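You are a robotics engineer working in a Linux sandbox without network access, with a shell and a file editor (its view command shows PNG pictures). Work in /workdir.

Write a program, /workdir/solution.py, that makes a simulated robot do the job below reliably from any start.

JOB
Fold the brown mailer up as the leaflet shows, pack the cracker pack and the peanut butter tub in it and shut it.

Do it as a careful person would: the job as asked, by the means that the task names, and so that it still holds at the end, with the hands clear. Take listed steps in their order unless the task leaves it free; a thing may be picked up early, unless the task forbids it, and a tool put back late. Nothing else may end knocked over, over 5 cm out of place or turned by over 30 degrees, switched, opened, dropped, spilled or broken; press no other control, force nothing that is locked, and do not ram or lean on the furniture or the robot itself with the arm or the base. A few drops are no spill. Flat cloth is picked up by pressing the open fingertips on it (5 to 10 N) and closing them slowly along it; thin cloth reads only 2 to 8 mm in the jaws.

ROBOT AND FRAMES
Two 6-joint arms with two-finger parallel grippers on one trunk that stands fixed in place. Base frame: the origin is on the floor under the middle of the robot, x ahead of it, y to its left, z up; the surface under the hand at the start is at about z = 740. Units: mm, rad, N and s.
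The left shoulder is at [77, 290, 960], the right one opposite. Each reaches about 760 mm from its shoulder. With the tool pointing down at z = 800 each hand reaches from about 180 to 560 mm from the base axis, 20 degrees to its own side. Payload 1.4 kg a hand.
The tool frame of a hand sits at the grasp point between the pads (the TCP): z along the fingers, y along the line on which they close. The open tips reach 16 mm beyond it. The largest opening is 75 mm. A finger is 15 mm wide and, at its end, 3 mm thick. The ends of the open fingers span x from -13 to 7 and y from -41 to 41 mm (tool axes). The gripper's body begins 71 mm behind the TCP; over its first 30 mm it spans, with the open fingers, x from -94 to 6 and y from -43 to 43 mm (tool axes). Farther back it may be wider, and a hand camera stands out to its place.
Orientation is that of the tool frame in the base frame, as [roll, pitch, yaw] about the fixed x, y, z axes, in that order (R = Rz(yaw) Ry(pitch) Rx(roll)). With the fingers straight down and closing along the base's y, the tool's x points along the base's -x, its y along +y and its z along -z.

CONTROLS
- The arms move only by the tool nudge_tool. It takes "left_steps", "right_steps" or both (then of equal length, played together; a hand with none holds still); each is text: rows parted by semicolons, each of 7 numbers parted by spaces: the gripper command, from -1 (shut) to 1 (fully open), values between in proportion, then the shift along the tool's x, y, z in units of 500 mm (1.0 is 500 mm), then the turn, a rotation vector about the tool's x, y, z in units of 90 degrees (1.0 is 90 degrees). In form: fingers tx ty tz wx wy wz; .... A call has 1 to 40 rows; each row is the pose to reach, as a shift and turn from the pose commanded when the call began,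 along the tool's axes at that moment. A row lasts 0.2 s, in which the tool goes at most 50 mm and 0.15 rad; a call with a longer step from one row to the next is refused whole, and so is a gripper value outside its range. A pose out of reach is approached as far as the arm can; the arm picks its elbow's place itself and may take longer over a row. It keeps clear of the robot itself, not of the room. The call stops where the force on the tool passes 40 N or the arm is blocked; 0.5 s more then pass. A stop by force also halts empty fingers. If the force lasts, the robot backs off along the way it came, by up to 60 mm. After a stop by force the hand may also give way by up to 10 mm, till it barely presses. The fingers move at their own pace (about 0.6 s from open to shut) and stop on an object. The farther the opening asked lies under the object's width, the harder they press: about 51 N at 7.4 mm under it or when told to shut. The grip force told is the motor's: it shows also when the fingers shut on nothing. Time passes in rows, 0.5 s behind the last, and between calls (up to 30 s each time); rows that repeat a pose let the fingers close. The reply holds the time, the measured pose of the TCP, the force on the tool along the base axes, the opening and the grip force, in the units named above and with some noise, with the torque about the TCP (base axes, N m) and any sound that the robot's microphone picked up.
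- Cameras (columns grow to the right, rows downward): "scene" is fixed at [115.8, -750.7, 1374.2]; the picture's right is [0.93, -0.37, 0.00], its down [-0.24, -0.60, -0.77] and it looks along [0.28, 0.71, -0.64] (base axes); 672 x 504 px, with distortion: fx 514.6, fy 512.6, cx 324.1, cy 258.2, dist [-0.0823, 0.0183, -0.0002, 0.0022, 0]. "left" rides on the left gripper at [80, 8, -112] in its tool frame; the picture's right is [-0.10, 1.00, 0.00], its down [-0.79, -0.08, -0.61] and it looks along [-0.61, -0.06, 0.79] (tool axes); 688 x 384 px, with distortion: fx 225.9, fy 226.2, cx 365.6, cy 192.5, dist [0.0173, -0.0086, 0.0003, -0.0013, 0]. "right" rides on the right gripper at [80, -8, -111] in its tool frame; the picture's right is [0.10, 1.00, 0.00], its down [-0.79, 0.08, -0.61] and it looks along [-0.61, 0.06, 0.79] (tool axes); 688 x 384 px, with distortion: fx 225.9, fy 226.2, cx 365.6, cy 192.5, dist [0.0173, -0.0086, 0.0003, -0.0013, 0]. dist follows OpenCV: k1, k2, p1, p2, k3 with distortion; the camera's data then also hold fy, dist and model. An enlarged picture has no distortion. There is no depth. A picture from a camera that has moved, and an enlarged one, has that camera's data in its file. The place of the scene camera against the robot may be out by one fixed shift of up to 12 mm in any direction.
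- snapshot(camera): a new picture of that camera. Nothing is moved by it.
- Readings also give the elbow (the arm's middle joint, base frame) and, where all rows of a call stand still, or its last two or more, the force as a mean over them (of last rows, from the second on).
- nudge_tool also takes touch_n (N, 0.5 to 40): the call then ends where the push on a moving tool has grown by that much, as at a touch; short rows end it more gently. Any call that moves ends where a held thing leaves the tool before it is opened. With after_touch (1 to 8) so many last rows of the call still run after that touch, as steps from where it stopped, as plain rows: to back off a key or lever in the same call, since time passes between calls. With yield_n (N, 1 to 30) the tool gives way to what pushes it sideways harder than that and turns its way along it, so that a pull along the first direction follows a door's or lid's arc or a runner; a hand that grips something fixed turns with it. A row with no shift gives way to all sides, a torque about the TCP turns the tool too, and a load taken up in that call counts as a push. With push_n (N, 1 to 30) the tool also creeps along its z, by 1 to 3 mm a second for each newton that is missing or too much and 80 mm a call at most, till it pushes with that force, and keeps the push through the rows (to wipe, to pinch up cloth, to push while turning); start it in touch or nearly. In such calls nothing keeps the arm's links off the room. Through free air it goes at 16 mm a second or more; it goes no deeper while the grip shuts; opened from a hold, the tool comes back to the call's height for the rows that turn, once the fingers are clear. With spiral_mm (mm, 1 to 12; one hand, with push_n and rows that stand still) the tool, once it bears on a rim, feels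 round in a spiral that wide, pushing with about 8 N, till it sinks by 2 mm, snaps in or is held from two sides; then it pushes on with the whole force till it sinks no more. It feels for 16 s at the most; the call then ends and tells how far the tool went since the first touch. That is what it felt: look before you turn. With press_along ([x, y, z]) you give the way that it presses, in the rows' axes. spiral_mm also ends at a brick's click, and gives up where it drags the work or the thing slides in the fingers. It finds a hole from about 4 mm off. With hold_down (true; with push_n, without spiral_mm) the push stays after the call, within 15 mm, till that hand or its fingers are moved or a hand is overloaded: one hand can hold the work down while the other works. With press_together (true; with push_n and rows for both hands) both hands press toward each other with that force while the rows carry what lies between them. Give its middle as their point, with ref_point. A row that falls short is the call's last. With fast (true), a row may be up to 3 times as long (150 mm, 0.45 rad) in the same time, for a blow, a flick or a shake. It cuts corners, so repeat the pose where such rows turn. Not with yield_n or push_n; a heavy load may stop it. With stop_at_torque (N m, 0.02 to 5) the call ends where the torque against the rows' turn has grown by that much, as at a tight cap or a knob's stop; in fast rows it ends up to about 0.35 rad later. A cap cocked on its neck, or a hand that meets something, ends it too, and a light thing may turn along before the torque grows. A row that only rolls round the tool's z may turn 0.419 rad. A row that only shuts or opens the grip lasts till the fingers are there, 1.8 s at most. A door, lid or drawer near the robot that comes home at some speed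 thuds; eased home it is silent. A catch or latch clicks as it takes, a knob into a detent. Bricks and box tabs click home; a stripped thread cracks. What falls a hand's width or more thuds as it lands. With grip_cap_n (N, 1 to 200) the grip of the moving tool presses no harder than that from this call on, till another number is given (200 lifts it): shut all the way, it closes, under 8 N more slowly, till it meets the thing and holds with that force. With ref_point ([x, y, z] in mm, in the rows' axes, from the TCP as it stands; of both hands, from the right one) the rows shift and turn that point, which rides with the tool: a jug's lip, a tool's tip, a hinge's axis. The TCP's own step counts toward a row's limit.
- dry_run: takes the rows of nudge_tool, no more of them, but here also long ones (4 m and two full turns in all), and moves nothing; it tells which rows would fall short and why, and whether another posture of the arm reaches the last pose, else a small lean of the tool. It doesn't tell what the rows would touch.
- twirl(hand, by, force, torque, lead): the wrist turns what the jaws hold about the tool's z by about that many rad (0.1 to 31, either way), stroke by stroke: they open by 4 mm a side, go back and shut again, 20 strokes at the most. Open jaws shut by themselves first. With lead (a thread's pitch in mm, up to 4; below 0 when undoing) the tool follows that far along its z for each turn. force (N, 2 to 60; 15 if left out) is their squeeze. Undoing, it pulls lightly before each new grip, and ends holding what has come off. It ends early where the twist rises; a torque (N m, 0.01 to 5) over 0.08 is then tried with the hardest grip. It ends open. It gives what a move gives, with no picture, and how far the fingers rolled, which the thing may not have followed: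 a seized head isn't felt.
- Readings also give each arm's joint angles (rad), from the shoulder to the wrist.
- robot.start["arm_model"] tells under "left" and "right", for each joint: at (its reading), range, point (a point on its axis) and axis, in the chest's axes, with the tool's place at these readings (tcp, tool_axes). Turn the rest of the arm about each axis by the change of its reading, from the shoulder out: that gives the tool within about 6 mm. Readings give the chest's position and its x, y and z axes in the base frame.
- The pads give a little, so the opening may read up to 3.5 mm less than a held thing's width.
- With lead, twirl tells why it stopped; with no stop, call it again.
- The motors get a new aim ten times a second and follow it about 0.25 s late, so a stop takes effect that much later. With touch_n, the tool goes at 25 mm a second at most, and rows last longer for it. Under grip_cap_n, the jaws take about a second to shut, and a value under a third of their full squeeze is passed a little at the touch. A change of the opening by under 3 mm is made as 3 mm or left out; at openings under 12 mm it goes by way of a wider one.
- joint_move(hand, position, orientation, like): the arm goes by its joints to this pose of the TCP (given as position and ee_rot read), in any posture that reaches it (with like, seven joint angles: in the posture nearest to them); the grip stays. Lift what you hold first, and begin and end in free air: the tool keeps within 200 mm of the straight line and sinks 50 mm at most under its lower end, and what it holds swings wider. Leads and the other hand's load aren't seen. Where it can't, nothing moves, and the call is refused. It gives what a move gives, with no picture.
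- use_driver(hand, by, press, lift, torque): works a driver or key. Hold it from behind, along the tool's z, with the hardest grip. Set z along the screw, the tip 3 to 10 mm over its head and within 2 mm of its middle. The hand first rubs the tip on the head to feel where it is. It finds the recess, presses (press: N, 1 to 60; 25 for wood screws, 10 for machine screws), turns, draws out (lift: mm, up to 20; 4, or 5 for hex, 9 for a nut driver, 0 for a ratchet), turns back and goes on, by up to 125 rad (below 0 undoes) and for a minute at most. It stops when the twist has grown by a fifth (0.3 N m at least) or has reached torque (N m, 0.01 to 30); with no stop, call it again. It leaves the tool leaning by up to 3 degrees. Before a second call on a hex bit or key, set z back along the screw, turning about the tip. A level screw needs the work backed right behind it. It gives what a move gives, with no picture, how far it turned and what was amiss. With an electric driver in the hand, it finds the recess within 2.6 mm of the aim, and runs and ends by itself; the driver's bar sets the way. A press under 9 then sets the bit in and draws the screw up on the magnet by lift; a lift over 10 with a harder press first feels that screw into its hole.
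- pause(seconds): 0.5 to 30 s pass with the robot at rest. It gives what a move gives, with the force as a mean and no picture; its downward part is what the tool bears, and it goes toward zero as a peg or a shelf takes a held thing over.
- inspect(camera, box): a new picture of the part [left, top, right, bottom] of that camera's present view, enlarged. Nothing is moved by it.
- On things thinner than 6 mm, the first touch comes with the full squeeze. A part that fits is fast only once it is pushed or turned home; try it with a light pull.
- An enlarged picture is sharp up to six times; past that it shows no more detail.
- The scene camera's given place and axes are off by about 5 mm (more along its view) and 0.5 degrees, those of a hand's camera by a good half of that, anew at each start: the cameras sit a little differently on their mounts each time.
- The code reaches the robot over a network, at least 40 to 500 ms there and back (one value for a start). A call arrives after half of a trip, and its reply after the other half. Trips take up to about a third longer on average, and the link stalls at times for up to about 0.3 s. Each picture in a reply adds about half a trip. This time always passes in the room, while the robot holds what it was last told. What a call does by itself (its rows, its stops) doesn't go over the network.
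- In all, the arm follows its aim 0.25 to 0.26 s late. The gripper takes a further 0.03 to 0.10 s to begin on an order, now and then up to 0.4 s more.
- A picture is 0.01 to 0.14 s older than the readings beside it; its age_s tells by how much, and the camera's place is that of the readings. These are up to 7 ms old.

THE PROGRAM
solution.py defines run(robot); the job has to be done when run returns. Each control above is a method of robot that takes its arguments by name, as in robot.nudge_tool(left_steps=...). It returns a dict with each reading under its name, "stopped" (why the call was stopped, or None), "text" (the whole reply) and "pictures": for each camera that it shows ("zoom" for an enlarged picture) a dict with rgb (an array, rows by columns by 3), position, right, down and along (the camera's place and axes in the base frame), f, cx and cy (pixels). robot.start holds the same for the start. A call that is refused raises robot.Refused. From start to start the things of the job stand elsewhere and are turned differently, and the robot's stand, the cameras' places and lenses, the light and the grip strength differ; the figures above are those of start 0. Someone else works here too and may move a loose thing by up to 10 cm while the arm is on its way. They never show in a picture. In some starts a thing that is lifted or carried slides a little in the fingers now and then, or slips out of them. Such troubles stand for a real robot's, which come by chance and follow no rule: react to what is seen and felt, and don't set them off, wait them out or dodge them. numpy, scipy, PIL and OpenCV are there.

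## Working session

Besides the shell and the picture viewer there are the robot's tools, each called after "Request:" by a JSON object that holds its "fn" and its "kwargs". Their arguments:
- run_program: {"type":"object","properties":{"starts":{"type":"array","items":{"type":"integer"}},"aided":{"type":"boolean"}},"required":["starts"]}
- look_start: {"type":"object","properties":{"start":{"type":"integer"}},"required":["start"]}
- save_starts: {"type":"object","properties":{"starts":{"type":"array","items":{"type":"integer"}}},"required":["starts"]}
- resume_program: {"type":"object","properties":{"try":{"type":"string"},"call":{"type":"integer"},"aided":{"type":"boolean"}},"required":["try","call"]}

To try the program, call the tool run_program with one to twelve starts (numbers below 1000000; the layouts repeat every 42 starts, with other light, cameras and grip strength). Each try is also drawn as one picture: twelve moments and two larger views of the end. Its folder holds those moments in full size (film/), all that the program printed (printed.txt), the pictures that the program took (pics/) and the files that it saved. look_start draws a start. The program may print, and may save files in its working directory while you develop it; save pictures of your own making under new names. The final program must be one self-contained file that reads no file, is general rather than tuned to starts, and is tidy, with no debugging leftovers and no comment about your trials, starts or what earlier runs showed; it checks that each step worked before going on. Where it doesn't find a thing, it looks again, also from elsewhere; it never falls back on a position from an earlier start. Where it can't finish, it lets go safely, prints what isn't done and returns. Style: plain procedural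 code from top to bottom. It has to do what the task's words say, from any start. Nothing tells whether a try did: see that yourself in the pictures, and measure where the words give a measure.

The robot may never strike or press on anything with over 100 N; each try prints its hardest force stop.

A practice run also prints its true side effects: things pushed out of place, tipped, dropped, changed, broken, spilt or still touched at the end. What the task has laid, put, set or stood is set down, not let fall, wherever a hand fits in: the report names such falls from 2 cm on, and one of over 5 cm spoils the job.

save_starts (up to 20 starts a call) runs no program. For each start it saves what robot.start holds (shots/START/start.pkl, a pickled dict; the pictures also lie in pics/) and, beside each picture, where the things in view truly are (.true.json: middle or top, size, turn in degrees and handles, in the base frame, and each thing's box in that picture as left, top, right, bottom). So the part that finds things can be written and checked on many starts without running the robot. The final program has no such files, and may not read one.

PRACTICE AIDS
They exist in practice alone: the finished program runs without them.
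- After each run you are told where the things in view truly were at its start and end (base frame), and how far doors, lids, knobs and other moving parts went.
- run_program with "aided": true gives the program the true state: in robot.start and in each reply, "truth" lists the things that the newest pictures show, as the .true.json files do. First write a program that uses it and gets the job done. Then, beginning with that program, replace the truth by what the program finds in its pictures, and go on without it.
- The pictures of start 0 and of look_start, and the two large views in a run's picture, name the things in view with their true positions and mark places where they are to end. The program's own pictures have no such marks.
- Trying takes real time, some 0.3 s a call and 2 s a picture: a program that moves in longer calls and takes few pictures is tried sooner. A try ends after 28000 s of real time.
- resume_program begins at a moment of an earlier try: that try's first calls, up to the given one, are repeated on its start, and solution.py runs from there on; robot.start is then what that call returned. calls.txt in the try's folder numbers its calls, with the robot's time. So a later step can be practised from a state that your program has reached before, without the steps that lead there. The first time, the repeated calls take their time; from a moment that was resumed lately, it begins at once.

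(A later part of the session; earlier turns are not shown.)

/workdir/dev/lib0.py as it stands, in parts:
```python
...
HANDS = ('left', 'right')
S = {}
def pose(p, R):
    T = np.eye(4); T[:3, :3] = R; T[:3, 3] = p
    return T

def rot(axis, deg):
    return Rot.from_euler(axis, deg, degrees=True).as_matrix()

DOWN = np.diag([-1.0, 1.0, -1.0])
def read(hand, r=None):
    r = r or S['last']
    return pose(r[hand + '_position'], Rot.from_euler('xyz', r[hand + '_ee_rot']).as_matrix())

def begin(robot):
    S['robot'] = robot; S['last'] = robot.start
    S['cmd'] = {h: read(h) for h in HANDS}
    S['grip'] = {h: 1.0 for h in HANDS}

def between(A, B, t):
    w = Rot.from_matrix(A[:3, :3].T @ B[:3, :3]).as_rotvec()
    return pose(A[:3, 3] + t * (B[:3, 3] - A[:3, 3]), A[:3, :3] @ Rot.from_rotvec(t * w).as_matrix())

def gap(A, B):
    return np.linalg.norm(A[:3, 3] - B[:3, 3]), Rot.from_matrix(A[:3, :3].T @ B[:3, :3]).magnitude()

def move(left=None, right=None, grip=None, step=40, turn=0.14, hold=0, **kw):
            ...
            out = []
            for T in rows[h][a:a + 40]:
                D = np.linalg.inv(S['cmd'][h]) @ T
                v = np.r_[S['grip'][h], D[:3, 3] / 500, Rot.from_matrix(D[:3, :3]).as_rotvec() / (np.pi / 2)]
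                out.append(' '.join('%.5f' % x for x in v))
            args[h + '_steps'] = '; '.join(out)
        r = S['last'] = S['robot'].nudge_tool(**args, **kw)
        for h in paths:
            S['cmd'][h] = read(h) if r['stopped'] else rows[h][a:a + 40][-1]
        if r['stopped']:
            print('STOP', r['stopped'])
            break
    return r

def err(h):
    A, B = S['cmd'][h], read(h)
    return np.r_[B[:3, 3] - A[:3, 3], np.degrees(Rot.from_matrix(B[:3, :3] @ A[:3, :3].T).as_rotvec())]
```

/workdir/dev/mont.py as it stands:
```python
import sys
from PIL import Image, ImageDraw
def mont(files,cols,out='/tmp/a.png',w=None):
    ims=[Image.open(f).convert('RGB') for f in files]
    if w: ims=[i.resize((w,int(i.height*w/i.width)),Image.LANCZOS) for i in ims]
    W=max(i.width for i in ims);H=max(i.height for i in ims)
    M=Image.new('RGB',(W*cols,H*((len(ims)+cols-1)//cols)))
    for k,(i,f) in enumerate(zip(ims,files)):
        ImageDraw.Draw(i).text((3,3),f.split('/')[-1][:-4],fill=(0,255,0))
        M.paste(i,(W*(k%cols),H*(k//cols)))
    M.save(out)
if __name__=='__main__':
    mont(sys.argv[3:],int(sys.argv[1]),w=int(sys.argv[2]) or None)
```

View /tmp/a.png

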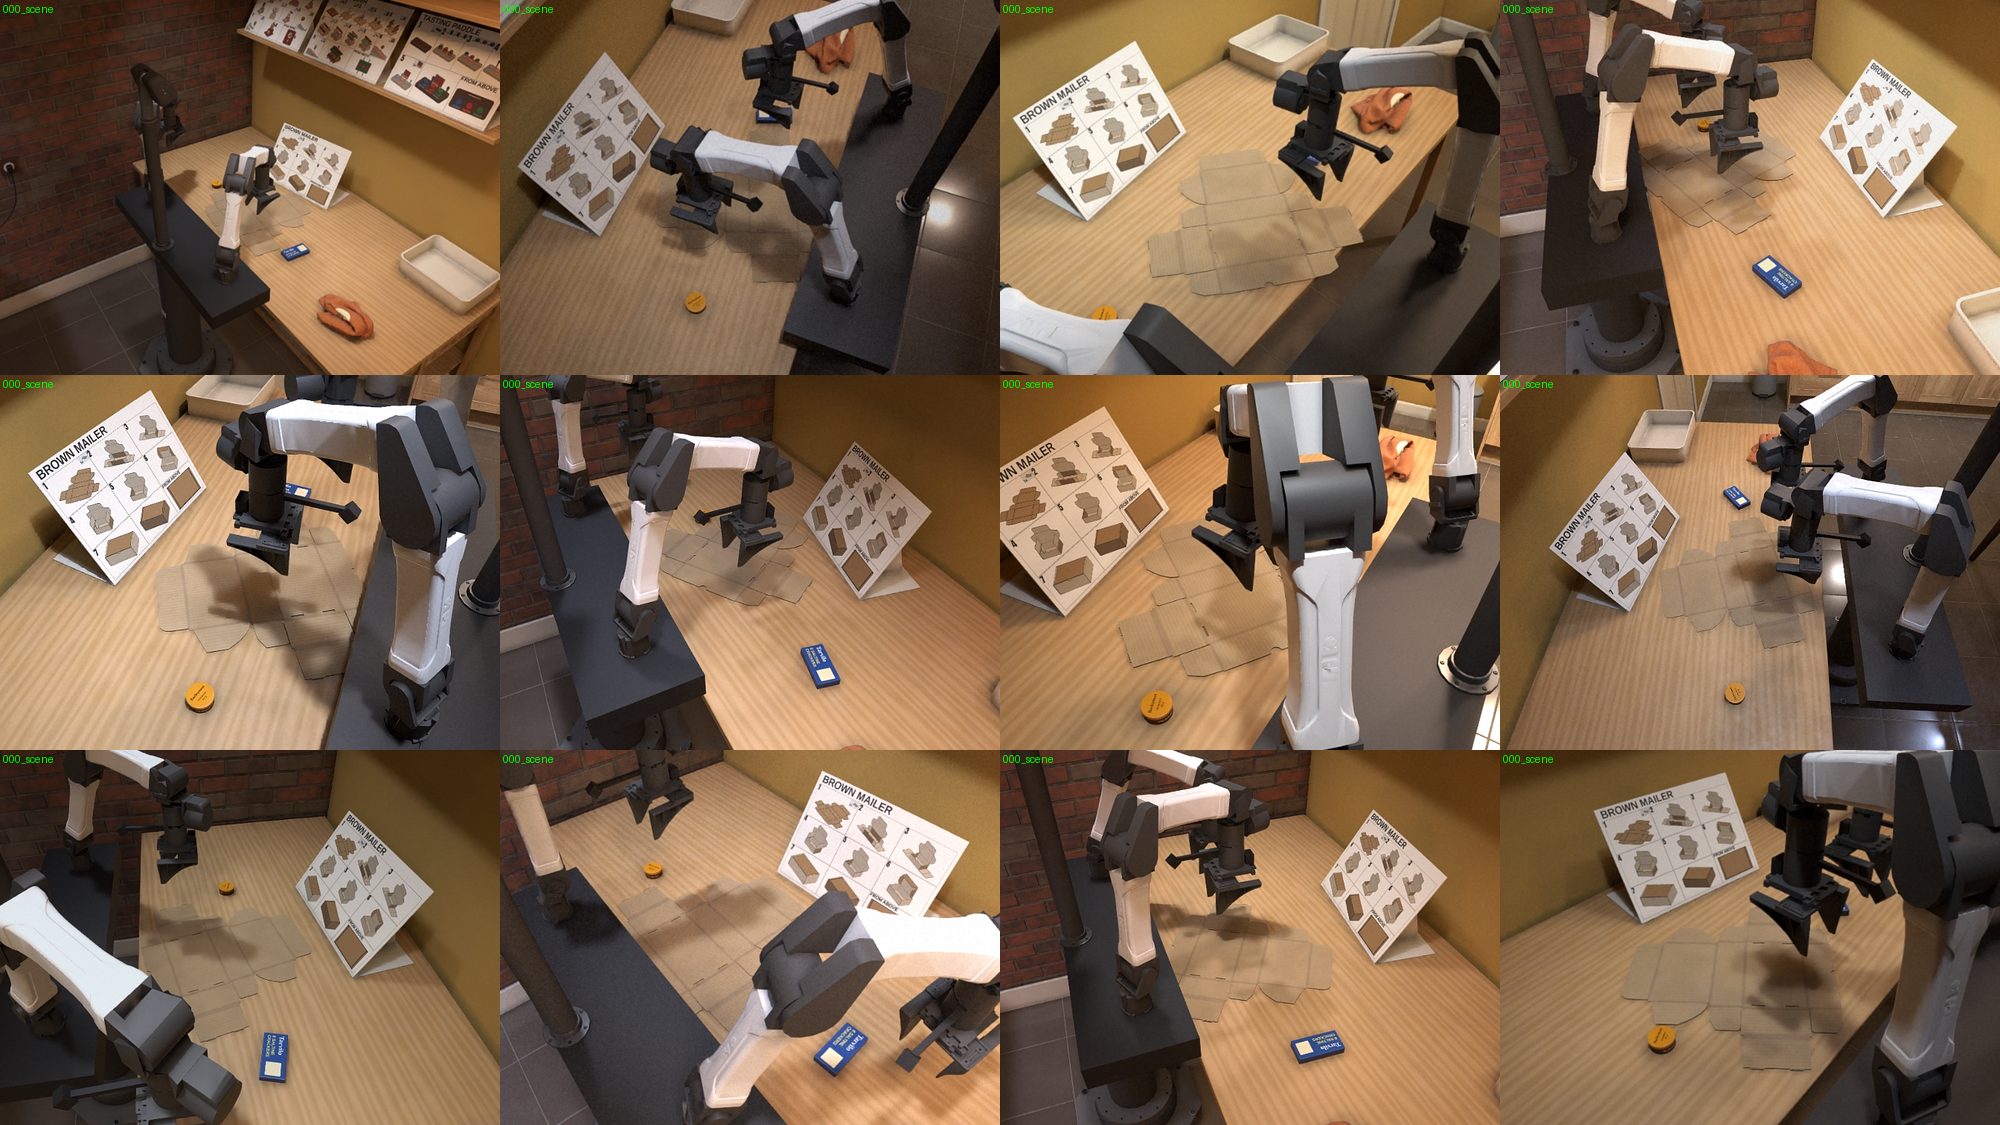

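```bash
cd /workdir; grep "^chest axes.*stopped" runs/003_start0/printed.txt | cut -c380-
cat >> dev/lib0.py <<'E'

LIMITS = np.array([[-2.58, 2.58], [-1.535, 2.059], [0.035, 3.054], [-1.535, 1.535], [0.035, 3.106], [-2.059, 2.059]])
SIDE = {'left': 1.0, 'right': -1.0}

def ik(hand, T):
    s = SIDE[hand]
    W = T[:3, 3] - T[:3, :3] @ [44.0, 0, 166.3] - [60, 300 * s, 960]
    a = np.arctan2(W[1], W[0])
    Rp = Rot.from_euler('z', -a).as_matrix() @ T[:3, :3]
    z = Rp[:, 2]
    pitch, swing = np.arctan2(-z[2], z[0]), np.arcsin(np.clip(z[1], -1, 1))
    M = (Rot.from_euler('y', pitch) * Rot.from_euler('z', swing)).as_matrix().T @ Rp
    roll = np.arctan2(M[2, 1], M[1, 1])
    r, h = np.hypot(W[0], W[1]) - 20 - 74 * np.cos(pitch), W[2] + 74 * np.sin(pitch)
    l1, l2 = 264.0, np.hypot(245, 60)
    c = (r * r + h * h - l1 * l1 - l2 * l2) / (2 * l1 * l2)
    if abs(c) > 1:
        return None
    e = np.arccos(c)
    q2 = np.arctan2(r, h) - np.arctan2(l2 * np.sin(e), l1 + l2 * np.cos(e))
    q3 = e + np.arctan2(60, 245)
    return np.array([-s * a, q2, q3, pitch - q2 - q3 + np.pi / 2, np.pi / 2 + s * swing, -s * roll])

def margin(hand, T):
    q = ik(hand, T)
    return -1.0 if q is None else float(np.min([q - LIMITS[:, 0], LIMITS[:, 1] - q]))

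SHORT={'front wall':'F','back wall':'B','lid':'L','tuck flap':'T','left front ear':'lfe','right front ear':'rfe','left back ear':'lbe','right back ear':'rbe',
 'left outer wall':'lo','left wall top':'lt','left inner wall':'li','right outer wall':'ro','right wall top':'rt','right inner wall':'ri','left lid wing':'lw','right lid wing':'rw'}
def truth(r=None):
    r = r or S['last']
    t = r.get('truth')
    if isinstance(t, dict): t = t['things']
    return {x['name'].replace('brown mailer ', ''): x for x in (t or [])}

def show(tag='', r=None):
    t = truth(r)
    m = t.get('brown mailer')
    print(tag, (m['centre'], m['yaw'], m['tilt']) if m else None, ' '.join('%s=%.0f' % (v, t[k]['now']) for k, v in SHORT.items() if k in t))
E
cat > dev/e1.py <<'E'
def run(robot):
    begin(robot)
    r=move(left=pose([200,560,900],rot('z',60)@DOWN), right=pose([200,-560,900],rot('z',-60)@DOWN))
    print(r.keys(), r['pictures'].keys(), len(r.get('truth',[])))
    for h in HANDS: print(ik(h,read(h)).round(3).tolist(), r[h+'_joint angles'])
    c=robot.start['pictures']['scene']
    t=truth(robot.start)['brown mailer']
    a=np.radians(t['yaw']+90)
    def px(u,v):
        p=np.array(t['centre'])+[u*np.cos(a)-v*np.sin(a),u*np.sin(a)+v*np.cos(a),0]-c['position']
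        return np.array([c['cx']+c['f']*(p@c['right'])/(p@c['along']),c['cy']+c['f']*(p@c['down'])/(p@c['along'])])
    robot.snapshot(camera='scene')
    for u,v,w in [(100,0,170),(-60,160,70),(-60,-160,70),(60,160,70),(60,-160,70),(230,100,70),(230,-100,70),(-60,0,70),(100,0,70)]:
        p=px(u,v)
        robot.inspect(camera='scene',box=[int(p[0]-w),int(p[1]-w*.75),int(p[0]+w),int(p[1]+w*.75)])
    r=move(left=pose([300,100,900],rot('z',-40)@rot('y',-25)@DOWN), right=pose([300,-200,900],rot('x',20)@DOWN))
    for h in HANDS: print(ik(h,read(h)).round(3).tolist(), r[h+'_joint angles'])
    r=robot.snapshot(camera='left'); show('l',r)
    r=robot.inspect(camera='left',box=[150,0,540,220]); show('z',r)
E
cat dev/lib0.py dev/e1.py > solution.py
```

```text
lbow', "left joints allow a turn about the tool's z of", "right joints allow a turn about the tool's z of", 'chest position', 'chest axes', 'truth', 'pictures'] []
```

Request:
{"fn": "run_program", "kwargs": {"starts": [13], "aided": true}}

```text
start 13: the program ran to its end; ended at 9 s after 14 calls; force stops 0; side effects: none; picture: runs/004_start13/film.png
truly, at the start (base frame, mm): brown mailer middle [415.0, 16.0, 741.0], turned -72.0 degrees; cracker pack middle [529.0, -336.0, 749.0], turned 128.0 degrees; brown mailer inside top [419.0, 18.0, 743.0], turned -72.0 degrees; peanut butter tub middle [468.0, 410.0, 752.0], turned -61.0 degrees; brown mailer right front ear middle [361.0, -143.0, 741.0], turned to -0.0 degrees (shut 90.0, open 0.0); brown mailer front wall middle [319.0, -14.0, 741.0], turned to 0.0 degrees (shut 90.0, open 0.0); brown mailer left front ear middle [279.0, 115.0, 741.0], turned to -0.0 degrees (shut 90.0, open 0.0); brown mailer left wall top middle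 [360.0, 189.0, 741.0], turned to 0.0 degrees (shut 90.0, open 0.0); brown mailer left outer wall middle [372.0, 153.0, 741.0], turned to 0.0 degrees (shut 90.0, open 0.0); brown mailer left inner wall middle [349.0, 224.0, 741.0], turned to 0.0 degrees (shut 90.0, open 0.0); brown mailer right outer wall middle [458.0, -120.0, 741.0], turned to 0.0 degrees (shut 90.0, open 0.0); brown mailer right wall top middle [470.0, -156.0, 741.0], turned to 0.0 degrees (shut 90.0, open 0.0); brown mailer right inner wall middle [481.0, -192.0, 741.0], turned to 0.0 degrees (shut 90.0, open 0.0); brown mailer left back ear middle [469.0, 175.0, 741.0], turned to 0.0 degrees (shut 90.0, open 0.0); brown mailer right back ear middle [551.0, -82.0, 741.0], turned to 0.0 degrees (shut 90.0, open 0.0); brown mailer back wall middle [511.0, 47.0, 741.0], turned to -0.0 degrees (shut 90.0, open 0.0)
truly, at the end (base frame, mm): brown mailer middle [415.0, 16.0, 741.0], turned -72.0 degrees; cracker pack middle [529.0, -336.0, 749.0], turned 128.0 degrees; brown mailer inside top [419.0, 18.0, 743.0], turned -72.0 degrees; peanut butter tub middle [468.0, 410.0, 752.0], turned -61.0 degrees; brown mailer left front ear middle [279.0, 115.0, 741.0], turned to -0.0 degrees (shut 90.0, open 0.0); brown mailer right front ear middle [361.0, -143.0, 741.0], turned to -0.0 degrees (shut 90.0, open 0.0); brown mailer left outer wall middle [372.0, 153.0, 741.0], turned to 0.0 degrees (shut 90.0, open 0.0); brown mailer left wall top middle [360.0, 189.0, 741.0], turned to 0.0 degrees (shut 90.0, open 0.0); brown mailer front wall middle [319.0, -14.0, 741.0], turned to 0.0 degrees (shut 90.0, open 0.0); brown mailer left inner wall middle [349.0, 224.0, 741.0], turned to 0.0 degrees (shut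 90.0, open 0.0); brown mailer right wall top middle [470.0, -156.0, 741.0], turned to 0.0 degrees (shut 90.0, open 0.0); brown mailer right outer wall middle [458.0, -120.0, 741.0], turned to 0.0 degrees (shut 90.0, open 0.0); brown mailer right inner wall middle [481.0, -192.0, 741.0], turned to 0.0 degrees (shut 90.0, open 0.0); brown mailer left back ear middle [469.0, 175.0, 741.0], turned to 0.0 degrees (shut 90.0, open 0.0); brown mailer back wall middle [511.0, 47.0, 741.0], turned to -0.0 degrees (shut 90.0, open 0.0); brown mailer right back ear middle [551.0, -82.0, 741.0], turned to 0.0 degrees (shut 90.0, open 0.0)
truly, parts that move: brown mailer right front ear turns from 90 (shut) to 0 (open) degrees: -0 at the start, -0 to -0 on the way, -0 at the end; brown mailer front wall turns from 90 (shut) to 0 (open) degrees: 0 at the start, 0 to 0 on the way, 0 at the end; brown mailer left front ear turns from 90 (shut) to 0 (open) degrees: -0 at the start, -0 to -0 on the way, -0 at the end; brown mailer left wall top turns from 90 (shut) to 0 (open) degrees: 0 at the start, 0 to 0 on the way, 0 at the end; brown mailer left outer wall turns from 90 (shut) to 0 (open) degrees: 0 at the start, 0 to 0 on the way, 0 at the end; brown mailer left inner wall turns from 90 (shut) to 0 (open) degrees: 0 at the start, 0 to 0 on the way, 0 at the end; brown mailer right outer wall turns from 90 (shut) to 0 (open) degrees: 0 at the start, 0 to 0 on the way, 0 at the end; brown mailer right wall top turns from 90 (shut) to 0 (open) degrees: 0 at the start, 0 to 0 on the way, 0 at the end
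dict_keys(['stopped', 'text', 'time', 'left_position', 'left_ee_rot', 'left_wrist_force', 'left_wrist_torque', 'left_opening', 'left_grip_force', 'left_joint angles', 'left_elbow', 'right_position', 'right_ee_rot', 'right_wrist_force', 'right_wrist_torque', 'right_opening', 'right_grip_force', 'right_joint angles', 'right_elbow', "left joints allow a turn about the tool's z of", "right joints allow a turn about the tool's z of", 'chest position', 'chest axes', 'truth', 'pictures']) dict_keys([]) 7
[-1.058, 0.291, 1.812, 1.037, 1.572, -0.015] [-1.058, 0.291, 0.0, 1.812, 1.037, 1.573, -0.014]
[-1.08, 0.289, 1.811, 1.042, 1.572, -0.033] [-1.08, 0.288, 0.0, 1.812, 1.042, 1.573, -0.031]
[0.693, -0.017, 2.19, 0.539, 1.567, 0.003] [0.695, -0.017, 0.0, 2.19, 0.539, 1.567, 0.003]
[0.149, 0.1, 2.069, 0.917, 1.23, 0.16] [0.148, 0.101, 0.0, 2.07, 0.916, 1.229, 0.159]
l ([415.0, 16.0, 741.0], -72.0, 0) F=0 B=-0 lfe=-0 rfe=-0 lbe=0 rbe=0 lo=0 lt=0 li=0 ro=0 rt=0 ri=0
z ([415.0, 16.0, 741.0], -72.0, 0) F=0 B=-0 lfe=-0 rfe=-0 lbe=0 rbe=0 lo=0 lt=0 li=0 ro=0 rt=0 ri=0
```

```bash
cd /workdir; ls runs/004_start13/pics | tr '\n' ' '; cat > dev/rect.py <<'E'
import json,numpy as np,cv2
def load(f):
    c=json.load(open(f[:-4]+'.json')); c['rgb']=cv2.imread(f)[:,:,::-1].copy(); return c
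def project(c,P):
    d=np.asarray(P,float)-c['position']
    z=d@c['along']; x=d@c['right']/z; y=d@c['down']/z
    if 'dist' in c:
        k1,k2,p1,p2,k3=c['dist']; r2=x*x+y*y; g=1+r2*(k1+r2*(k2+r2*k3))
        x,y=x*g+2*p1*x*y+p2*(r2+2*x*x),y*g+p1*(r2+2*y*y)+2*p2*x*y
    return np.stack([c['cx']+c['f']*x,c['cy']+c.get('fy',c['f'])*y],-1)
def rect(c,cen,yaw,u0,u1,v0,v1,s,z=743):
    a=np.radians(yaw+90)
    V,U=np.meshgrid(np.arange(v1,v0,-1/s),np.arange(u1,u0,-1/s))
    P=np.stack([cen[0]+U*np.cos(a)-V*np.sin(a),cen[1]+U*np.sin(a)+V*np.cos(a),U*0+z],-1)
    p=project(c,P).astype(np.float32)
    return cv2.remap(c['rgb'],p[...,0],p[...,1],cv2.INTER_CUBIC)
E
python3 - <<'E'
import sys;sys.path.insert(0,'dev')
from rect import *
import glob
fs=sorted(glob.glob('runs/004_start13/pics/*zoom.png'))[:9]
s=3
out=None
for f in fs:
    im=rect(load(f),[415,16],-72.4,-160,360,-280,280,s)
    m=cv2.erode((im.sum(2)>0).astype(np.uint8),np.ones((9,9)))>0
    out=im if out is None else np.where(m[...,None],im,out)
out=np.ascontiguousarray(out)
for u in range(-150,360,50):
    cv2.putText(out,str(u),(0,(360-u)*s+4),0,.5,(0,0,255)); cv2.line(out,(35,(360-u)*s),(55,(360-u)*s),(0,0,255))
for v in range(-250,280,50):
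    cv2.putText(out,str(v),((280-v)*s-10,12),0,.5,(0,0,255)); cv2.line(out,((280-v)*s,15),((280-v)*s,35),(0,0,255))
cv2.imwrite('/tmp/a.png',out[:,:,::-1])
E
python3 dev/mont.py 2 0 runs/004_start13/pics/01[4-5]*.png; mv /tmp/a.png /tmp/b.png; python3 - <<'E'
E
```

```text
000_left.json 000_left.png 000_right.json 000_right.png 000_scene.json 000_scene.png 002_scene.json 002_scene.png 003_zoom.json 003_zoom.png 004_zoom.json 004_zoom.png 005_zoom.json 005_zoom.png 006_zoom.json 006_zoom.png 007_zoom.json 007_zoom.png 008_zoom.json 008_zoom.png 009_zoom.json 009_zoom.png 010_zoom.json 010_zoom.png 011_zoom.json 011_zoom.png 014_left.json 014_left.png 015_zoom.json 015_zoom.png 
```

View /tmp/b.png

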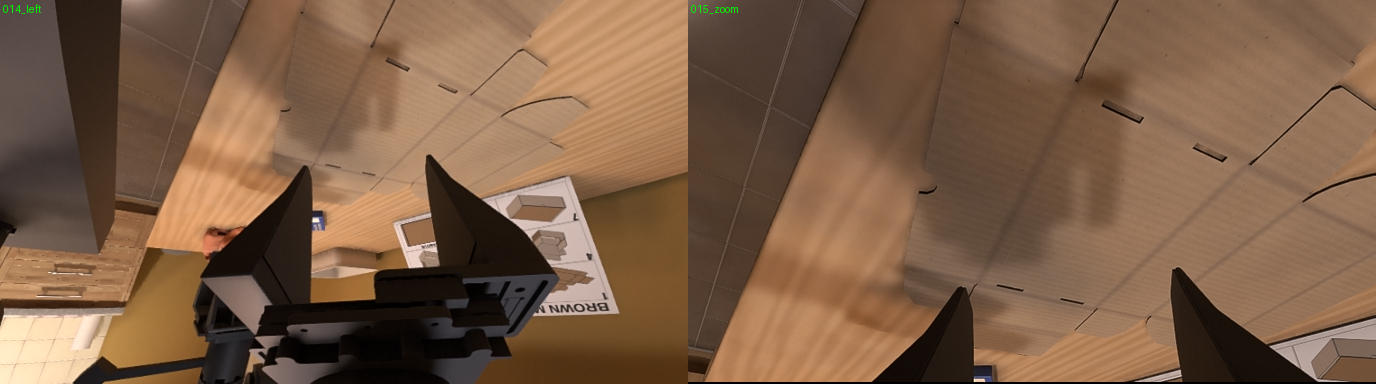

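```bash
cd /workdir; cat > dev/mos.py <<'E'
import sys;sys.path.insert(0,'dev')
from rect import *
import glob
fs=sorted(glob.glob('runs/004_start13/pics/*zoom.png'))[:9]
s=3
out=None
for f in fs:
    im=rect(load(f),[415,16],-72.4,-160,360,-280,280,s)
    m=cv2.erode((im.sum(2)>0).astype(np.uint8),np.ones((9,9)))>0
    out=im if out is None else np.where(m[...,None],im,out)
out=np.ascontiguousarray(out)
for u in range(-150,360,50):
    cv2.putText(out,str(u),(0,(360-u)*s+4),0,.5,(0,0,255)); cv2.line(out,(35,(360-u)*s),(55,(360-u)*s),(0,0,255))
for v in range(-250,280,50):
    cv2.putText(out,str(v),((280-v)*s-10,12),0,.5,(0,0,255)); cv2.line(out,((280-v)*s,15),((280-v)*s,35),(0,0,255))
cv2.imwrite('/tmp/a.png',out[:,:,::-1])
E
python3 dev/mos.py
```

```text
(no output)
```

View /tmp/a.png

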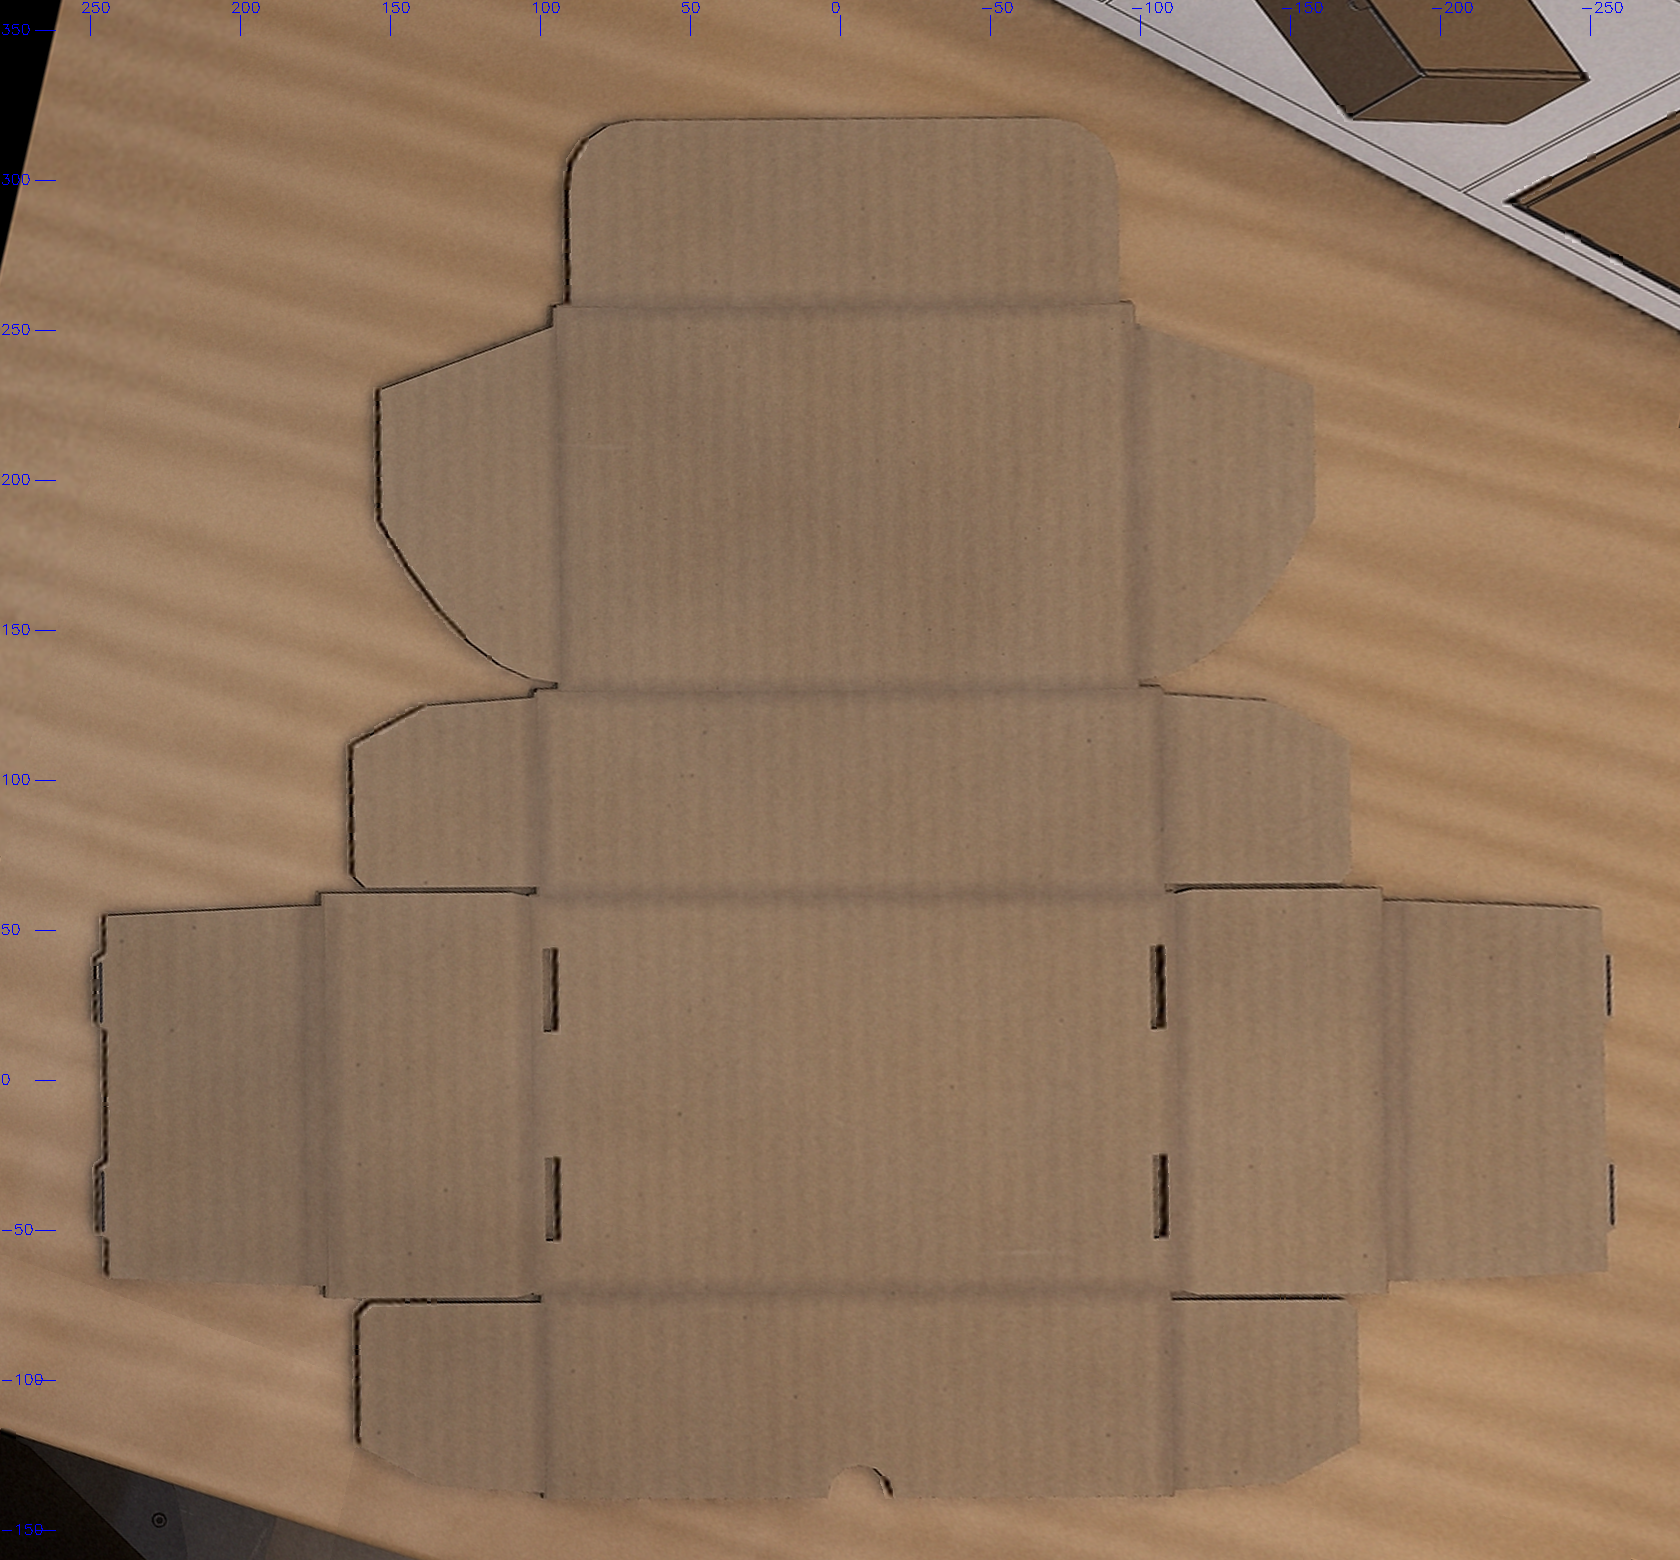

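```bash
cd /workdir
python3 - <<'E'
s=open('/workdir/dev/lib0.py').read()
s=s.replace("""            S['cmd'][h] = read(h) if r['stopped'] else rows[h][a:a + 40][-1]
""","""            line = [S['cmd'][h]] + rows[h][a:a + 40]
            S['cmd'][h] = nearest(line, read(h)) if r['stopped'] else line[-1]
        if 'short' in r['text'] or 'reach' in r['text']: print('TEXT', r['text'].split('time:')[0])
""").replace("print('STOP', r['stopped'])","if 'as much as was asked' not in r['stopped']: print('STOP', r['stopped'])")
s+='''
def nearest(line, T):
    best = []
    for A, B in zip(line, line[1:]):
        d = B[:3, 3] - A[:3, 3]
        t = np.clip((T[:3, 3] - A[:3, 3]) @ d / max(d @ d, 1e-9), 0, 1)
        C = between(A, B, t)
        best.append((gap(C, T)[0], C))
    return min(best, key=lambda x: x[0])[1]

TIP = np.array([-3.0, 0, 16])
def at(u, v, z, R=np.eye(3), tip=TIP):
    R = R @ DOWN
    return S['box'] @ pose(np.array([u, v, z]) - R @ tip, R)

def tip(h, T=None):
    return (np.linalg.inv(S['box']) @ (read(h) if T is None else T) @ np.r_[TIP, 1])[:3]

def truebox(r=None):
    t = truth(r)['brown mailer']
    return pose([t['centre'][0], t['centre'][1], 740], rot('z', t['yaw'] + 90))

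def peek(tag, zoom=True):
    c = S.get('scene') or S['robot'].start['pictures'].get('scene') or S['robot'].snapshot(camera='scene')['pictures']['scene']
    S['scene'] = c
    p = (S['box'] @ [40, 0, 40, 1])[:3] - c['position']
    z = p @ c['along']
    x, y, w = c['cx'] + c['f'] * (p @ c['right']) / z, c['cy'] + c['f'] * (p @ c['down']) / z, c['f'] * 270 / z
    r = S['robot'].inspect(camera='scene', box=[int(max(0, x - w)), int(max(0, y - .75 * w)), int(min(672, x + w)), int(min(504, y + .75 * w))])
    show(tag, r)
'''
open('/workdir/dev/lib0.py','w').write(s)
E
cat > dev/e1.py <<'E'
def run(robot):
    begin(robot)
    S['box']=truebox(robot.start)
    RL=rot('z',30); RR=rot('x',25)
    move(left=[at(95,60,120,RL),at(95,-10,20,RL)], right=[at(95,-185,120,RR),at(95,-185,20,RR)],grip=-1)
    move(left=at(95,-10,-10,RL),touch_n=4); z=tip('left',S['cmd']['left'])[2]; print('L touch',tip('left'),z)
    for d in (2,4,6,8):
        r=move(left=at(95,-10,z-d,RL),hold=2); print(d,tip('left'),r['left_wrist_force'])
    move(right=at(95,-185,-10,RR),touch_n=4); z=tip('right',S['cmd']['right'])[2]; print('R touch',tip('right'),z)
    for v in (-175,-170,-166,-162):
        r=move(right=at(95,v,z-1,RR),hold=2); print(v,tip('right'),r['right_wrist_force'],tip('left'))
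    peek('edge')
    for v,dz in ((-160,5),(-157,12),(-150,20),(-135,25),(-120,30),(-108,35)):
        r=move(right=at(95,v,z+dz,RR),step=5); print(v,tip('right'),r['right_wrist_force']); show()
    peek('up')
    r=move(right=at(95,-160,z+35,RR),step=20); show('back')
    for v,dz in ((-95,35),(-85,35),(-75,30),(-65,20),(-60,12)):
        r=move(right=[at(95,-115,z+35,RR),at(95,v,z+dz,RR)],step=10); show('in %d'%v)
        r=move(right=[at(95,-115,z+35,RR),at(95,-160,z+35,RR)],step=20); show('back')
    peek('end')
    r=robot.pause(seconds=5);show('5s',r)
    r=robot.pause(seconds=20);show('25s',r)
E
cat dev/lib0.py dev/e1.py > solution.py
```

```text
(no output)
```

Request:
{"fn": "run_program", "kwargs": {"starts": [1], "aided": true}}

```text
start 1: the program ran to its end; ended at 85 s after 33 calls; force stops 0; side effects: none; picture: runs/005_start1/film.png
truly, at the start (base frame, mm): brown mailer middle [350.0, 84.0, 741.0], turned -88.0 degrees; cracker pack middle [416.0, -354.0, 749.0], turned 106.0 degrees; brown mailer inside top [354.0, 84.0, 743.0], turned -88.0 degrees; peanut butter tub middle [471.0, 325.0, 752.0], turned -73.0 degrees; brown mailer right front ear middle [255.0, -54.0, 741.0], turned to -0.0 degrees (shut 90.0, open 0.0); brown mailer right wall top middle [356.0, -97.0, 741.0], turned to 0.0 degrees (shut 90.0, open 0.0); brown mailer right outer wall middle [355.0, -59.0, 741.0], turned to 0.0 degrees (shut 90.0, open 0.0); brown mailer right inner wall middle [357.0, -134.0, 741.0], turned to 0.0 degrees (shut 90.0, open 0.0); brown mailer front wall middle [249.0, 80.0, 741.0], turned to 0.0 degrees (shut 90.0, open 0.0); brown mailer right back ear middle [454.0, -47.0, 741.0], turned to 0.0 degrees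 (shut 90.0, open 0.0); brown mailer left inner wall middle [342.0, 302.0, 741.0], turned to 0.0 degrees (shut 90.0, open 0.0); brown mailer left wall top middle [343.0, 265.0, 741.0], turned to 0.0 degrees (shut 90.0, open 0.0); brown mailer back wall middle [451.0, 88.0, 741.0], turned to -0.0 degrees (shut 90.0, open 0.0); brown mailer left front ear middle [245.0, 215.0, 741.0], turned to -0.0 degrees (shut 90.0, open 0.0); brown mailer left outer wall middle [345.0, 227.0, 741.0], turned to 0.0 degrees (shut 90.0, open 0.0); brown mailer right lid wing middle [555.0, -32.0, 741.0], turned to 0.0 degrees (shut 90.0, open 0.0)
truly, at the end (base frame, mm): brown mailer middle [350.0, 84.0, 741.0], turned -88.0 degrees; cracker pack middle [416.0, -354.0, 749.0], turned 106.0 degrees; brown mailer inside top [354.0, 84.0, 743.0], turned -88.0 degrees; peanut butter tub middle [471.0, 325.0, 752.0], turned -73.0 degrees; brown mailer back wall middle [451.0, 88.0, 741.0], turned to -0.0 degrees (shut 90.0, open 0.0); brown mailer right back ear middle [454.0, -47.0, 741.0], turned to 0.0 degrees (shut 90.0, open 0.0); brown mailer lid middle [550.0, 91.0, 741.0], turned to 0.0 degrees (shut 90.0, open 0.0); brown mailer right wall top middle [356.0, -97.0, 741.0], turned to 0.0 degrees (shut 90.0, open 0.0); brown mailer right outer wall middle [355.0, -59.0, 741.0], turned to 0.0 degrees (shut 90.0, open 0.0); brown mailer right inner wall middle [357.0, -134.0, 741.0], turned to 0.0 degrees (shut 90.0, open 0.0); brown mailer right lid wing middle [555.0, -32.0, 741.0], turned to 0.0 degrees (shut 90.0, open 0.0); brown mailer left back ear middle [444.0, 222.0, 741.0], turned to 0.0 degrees (shut 90.0, open 0.0); brown mailer left lid wing middle [547.0, 214.0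, 741.0], turned to 0.0 degrees (shut 90.0, open 0.0); brown mailer left outer wall middle [345.0, 227.0, 741.0], turned to 0.0 degrees (shut 90.0, open 0.0); brown mailer front wall middle [249.0, 80.0, 741.0], turned to 0.0 degrees (shut 90.0, open 0.0); brown mailer tuck flap middle [646.0, 94.0, 741.0], turned to -0.0 degrees (shut 90.0, open 0.0)
truly, parts that move: brown mailer right front ear turns from 90 (shut) to 0 (open) degrees: -0 at the start, -0 to -0 on the way, -0 at the end; brown mailer right wall top turns from 90 (shut) to 0 (open) degrees: 0 at the start, 0 to 0 on the way, 0 at the end; brown mailer right outer wall turns from 90 (shut) to 0 (open) degrees: 0 at the start, 0 to 0 on the way, 0 at the end; brown mailer right inner wall turns from 90 (shut) to 0 (open) degrees: 0 at the start, 0 to 0 on the way, 0 at the end; brown mailer front wall turns from 90 (shut) to 0 (open) degrees: 0 at the start, 0 to 0 on the way, 0 at the end; brown mailer right back ear turns from 90 (shut) to 0 (open) degrees: 0 at the start, 0 to 0 on the way, 0 at the end; brown mailer left inner wall turns from 90 (shut) to 0 (open) degrees: 0 at the start, 0 to 0 on the way, 0 at the end; brown mailer left wall top turns from 90 (shut) to 0 (open) degrees: 0 at the start, 0 to 0 on the way, 0 at the end
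]
-162 [  99.  -161.1   22.2] [-2.8, -0.6, 0.7] [ 95.6 -10.3  13. ]
edge ([350.0, 84.0, 741.0], -88.0, 0) F=0 B=-0 L=0 rfe=-0 lbe=0 rbe=0 lo=0 ro=0 rt=0 ri=0 lw=0 rw=0
-160 [  97.2 -159.9   23.8] [5.5, 1.0, -1.7]
 ([350.0, 84.0, 741.0], -88.0, 0) F=0 B=-0 L=0 rfe=-0 lbe=0 rbe=0 lo=0 ro=0 rt=0 ri=0 lw=0 rw=0
-157 [  95.8 -156.4   30.2] [0.8, 0.5, -0.8]
 ([350.0, 84.0, 741.0], -88.0, 0) F=0 B=-0 L=0 rfe=-0 lbe=0 rbe=0 lo=0 ro=0 rt=0 ri=0 lw=0 rw=0
-150 [  96.7 -149.4   37.5] [1.0, -0.7, -0.5]
 ([350.0, 84.0, 741.0], -88.0, 0) F=0 B=-0 L=0 rfe=-0 lbe=0 rbe=0 lo=0 ro=0 rt=0 ri=0 lw=0 rw=0
-135 [  97.3 -133.8   45.3] [2.3, -0.3, 0.0]
 ([350.0, 84.0, 741.0], -88.0, 0) F=0 B=-0 L=0 rfe=-0 lbe=0 rbe=0 lo=0 ro=0 rt=0 ri=0 lw=0 rw=0
-120 [  98.8 -119.4   53.2] [-2.9, -1.1, -0.1]
 ([350.0, 84.0, 741.0], -88.0, 0) F=0 B=-0 L=0 rfe=-0 lbe=0 rbe=0 lo=0 ro=0 rt=0 ri=0 lw=0 rw=0
-108 [  98.3 -106.1   58.6] [-1.5, -0.9, 0.2]
 ([350.0, 84.0, 741.0], -88.0, 0) F=0 B=-0 L=0 T=-0 lbe=0 rbe=0 lo=0 ro=0 rt=0 ri=0 lw=0 rw=0
up ([350.0, 84.0, 741.0], -88.0, 0) F=0 B=-0 L=0 T=-0 lbe=0 rbe=0 lo=0 ro=0 rt=0 ri=0 lw=0 rw=0
back ([350.0, 84.0, 741.0], -88.0, 0) F=0 B=-0 L=0 rfe=-0 lbe=0 rbe=0 lo=0 ro=0 rt=0 ri=0 lw=0 rw=0
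in -95 ([350.0, 84.0, 741.0], -88.0, 0) F=0 B=-0 L=0 T=-0 lbe=0 rbe=0 lo=0 ro=0 rt=0 ri=0 lw=0 rw=0
back ([350.0, 84.0, 741.0], -88.0, 0) F=0 B=-0 L=0 rfe=-0 lbe=0 rbe=0 lo=0 ro=0 rt=0 ri=0 lw=0 rw=0
in -85 ([350.0, 84.0, 741.0], -88.0, 0) F=0 B=-0 L=0 T=-0 lbe=0 rbe=0 lo=0 ro=0 rt=0 ri=0 lw=0 rw=0
back ([350.0, 84.0, 741.0], -88.0, 0) F=0 B=-0 L=0 rfe=-0 lbe=0 rbe=0 lo=0 ro=0 rt=0 ri=0 lw=0 rw=0
in -75 ([350.0, 84.0, 741.0], -88.0, 0) F=0 B=-0 L=0 T=-0 lbe=0 rbe=0 lo=0 ro=0 rt=0 ri=0 lw=0 rw=0
back ([350.0, 84.0, 741.0], -88.0, 0) F=0 B=-0 L=0 rfe=-0 lbe=0 rbe=0 lo=0 ro=0 rt=0 ri=0 lw=0 rw=0
in -65 ([350.0, 84.0, 741.0], -88.0, 0) F=0 B=-0 L=0 T=-0 lbe=0 rbe=0 lo=0 ro=0 rt=0 ri=0 lw=0 rw=0
back ([350.0, 84.0, 741.0], -88.0, 0) F=0 B=-0 L=0 rfe=-0 lbe=0 rbe=0 lo=0 ro=0 rt=0 ri=0 lw=0 rw=0
in -60 ([350.0, 84.0, 741.0], -88.0, 0) F=0 B=-0 L=0 T=-0 lbe=0 rbe=0 lo=0 ro=0 rt=0 ri=0 lw=0 rw=0
back ([350.0, 84.0, 741.0], -88.0, 0) F=0 B=-0 L=0 T=-0 lbe=0 rbe=0 lo=0 ro=0 rt=0 ri=0 lw=0 rw=0
end ([350.0, 84.0, 741.0], -88.0, 0) F=0 B=-0 L=0 T=-0 lbe=0 rbe=0 lo=0 ro=0 rt=0 ri=0 lw=0 rw=0
5s ([350.0, 84.0, 741.0], -88.0, 0) F=0 B=-0 L=0 T=-0 lbe=0 rbe=0 lo=0 ro=0 rt=0 ri=0 lw=0 rw=0
25s ([350.0, 84.0, 741.0], -88.0, 0) F=0 B=-0 L=0 T=-0 lbe=0 rbe=0 lo=0 ro=0 rt=0 ri=0 lw=0 rw=0
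```

```bash
cd /workdir; head -12 runs/005_start1/printed.txt
```

```text
L touch [94.2 -8.5 14.8] 14.799999999999955
2 [93.3 -9.6 14.5] [2.2, -0.4, -0.9]
4 [94.2 -9.7 14.5] [0.8, -0.7, 0.7]
6 [ 94.9 -10.5  14.4] [0.2, -0.4, 0.3]
8 [ 95.7 -10.1  13. ] [-0.6, -0.2, 0.0]
R touch [  99.  -185.1   19.2] 19.199075407413645
-175 [  98.7 -175.8   22.6] [-2.5, -1.5, 0.2] [ 95.6 -10.3  13. ]
-170 [ 100.4 -169.3   23.4] [0.4, 0.0, 0.8] [ 95.6 -10.3  13. ]
-166 [ 100.1 -164.8   23.1] [-1.5, -0.8, 0.8] [ 95.6 -10.3  13. ]
-162 [  99.  -161.1   22.2] [-2.8, -0.6, 0.7] [ 95.6 -10.3  13. ]
edge ([350.0, 84.0, 741.0], -88.0, 0) F=0 B=-0 L=0 rfe=-0 lbe=0 rbe=0 lo=0 ro=0 rt=0 ri=0 lw=0 rw=0
-160 [  97.2 -159.9   23.8] [5.5, 1.0, -1.7]
```

```bash
cd /workdir; cat > dev/e1.py <<'E'
def run(robot):
    begin(robot)
    S['box']=truebox(robot.start)
    RL=rot('z',30); RR=rot('x',25)
    move(left=[at(95,60,120,RL),at(95,-10,20,RL)], right=[at(95,-185,120,RR),at(95,-185,20,RR)],grip=-1)
    for z in (10,5,0,-5,-10,-15):
        r=move(left=at(95,-10,z,RL),right=at(95,-185,z,RR),hold=2); print(z,tip('left'),r['left_wrist_force'],tip('right'),r['right_wrist_force'],err('left')[3:],err('right')[3:])
    z=tip('right')[2]-4
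    for v in (-175,-170,-166,-162,-158):
        r=move(right=at(95,v,z-1,RR),hold=2); print(v,tip('right'),r['right_wrist_force'],tip('left'))
    peek('edge')
    for v,dz in ((-156,8),(-153,15),(-147,22),(-135,28),(-120,32),(-108,35)):
        r=move(right=at(95,v,z+dz,RR),step=5); print(v,tip('right'),r['right_wrist_force'],truth()['right back ear']['now'])
    peek('up')
    r=move(right=at(95,-160,z+35,RR),step=20); print('back',truth()['right back ear']['now'])
    for v,dz in ((-95,35),(-85,35),(-75,30),(-65,20),(-60,12)):
        r=move(right=[at(95,-115,z+35,RR),at(95,v,z+dz,RR)],step=10); print('in',v,truth()['right back ear']['now'])
        r=move(right=[at(95,-115,z+35,RR),at(95,-160,z+35,RR)],step=20); print('back',truth()['right back ear']['now'])
    peek('end')
    r=robot.pause(seconds=5);show('5s',r)
E
cat dev/lib0.py dev/e1.py > solution.py
```

```text
(no output)
```

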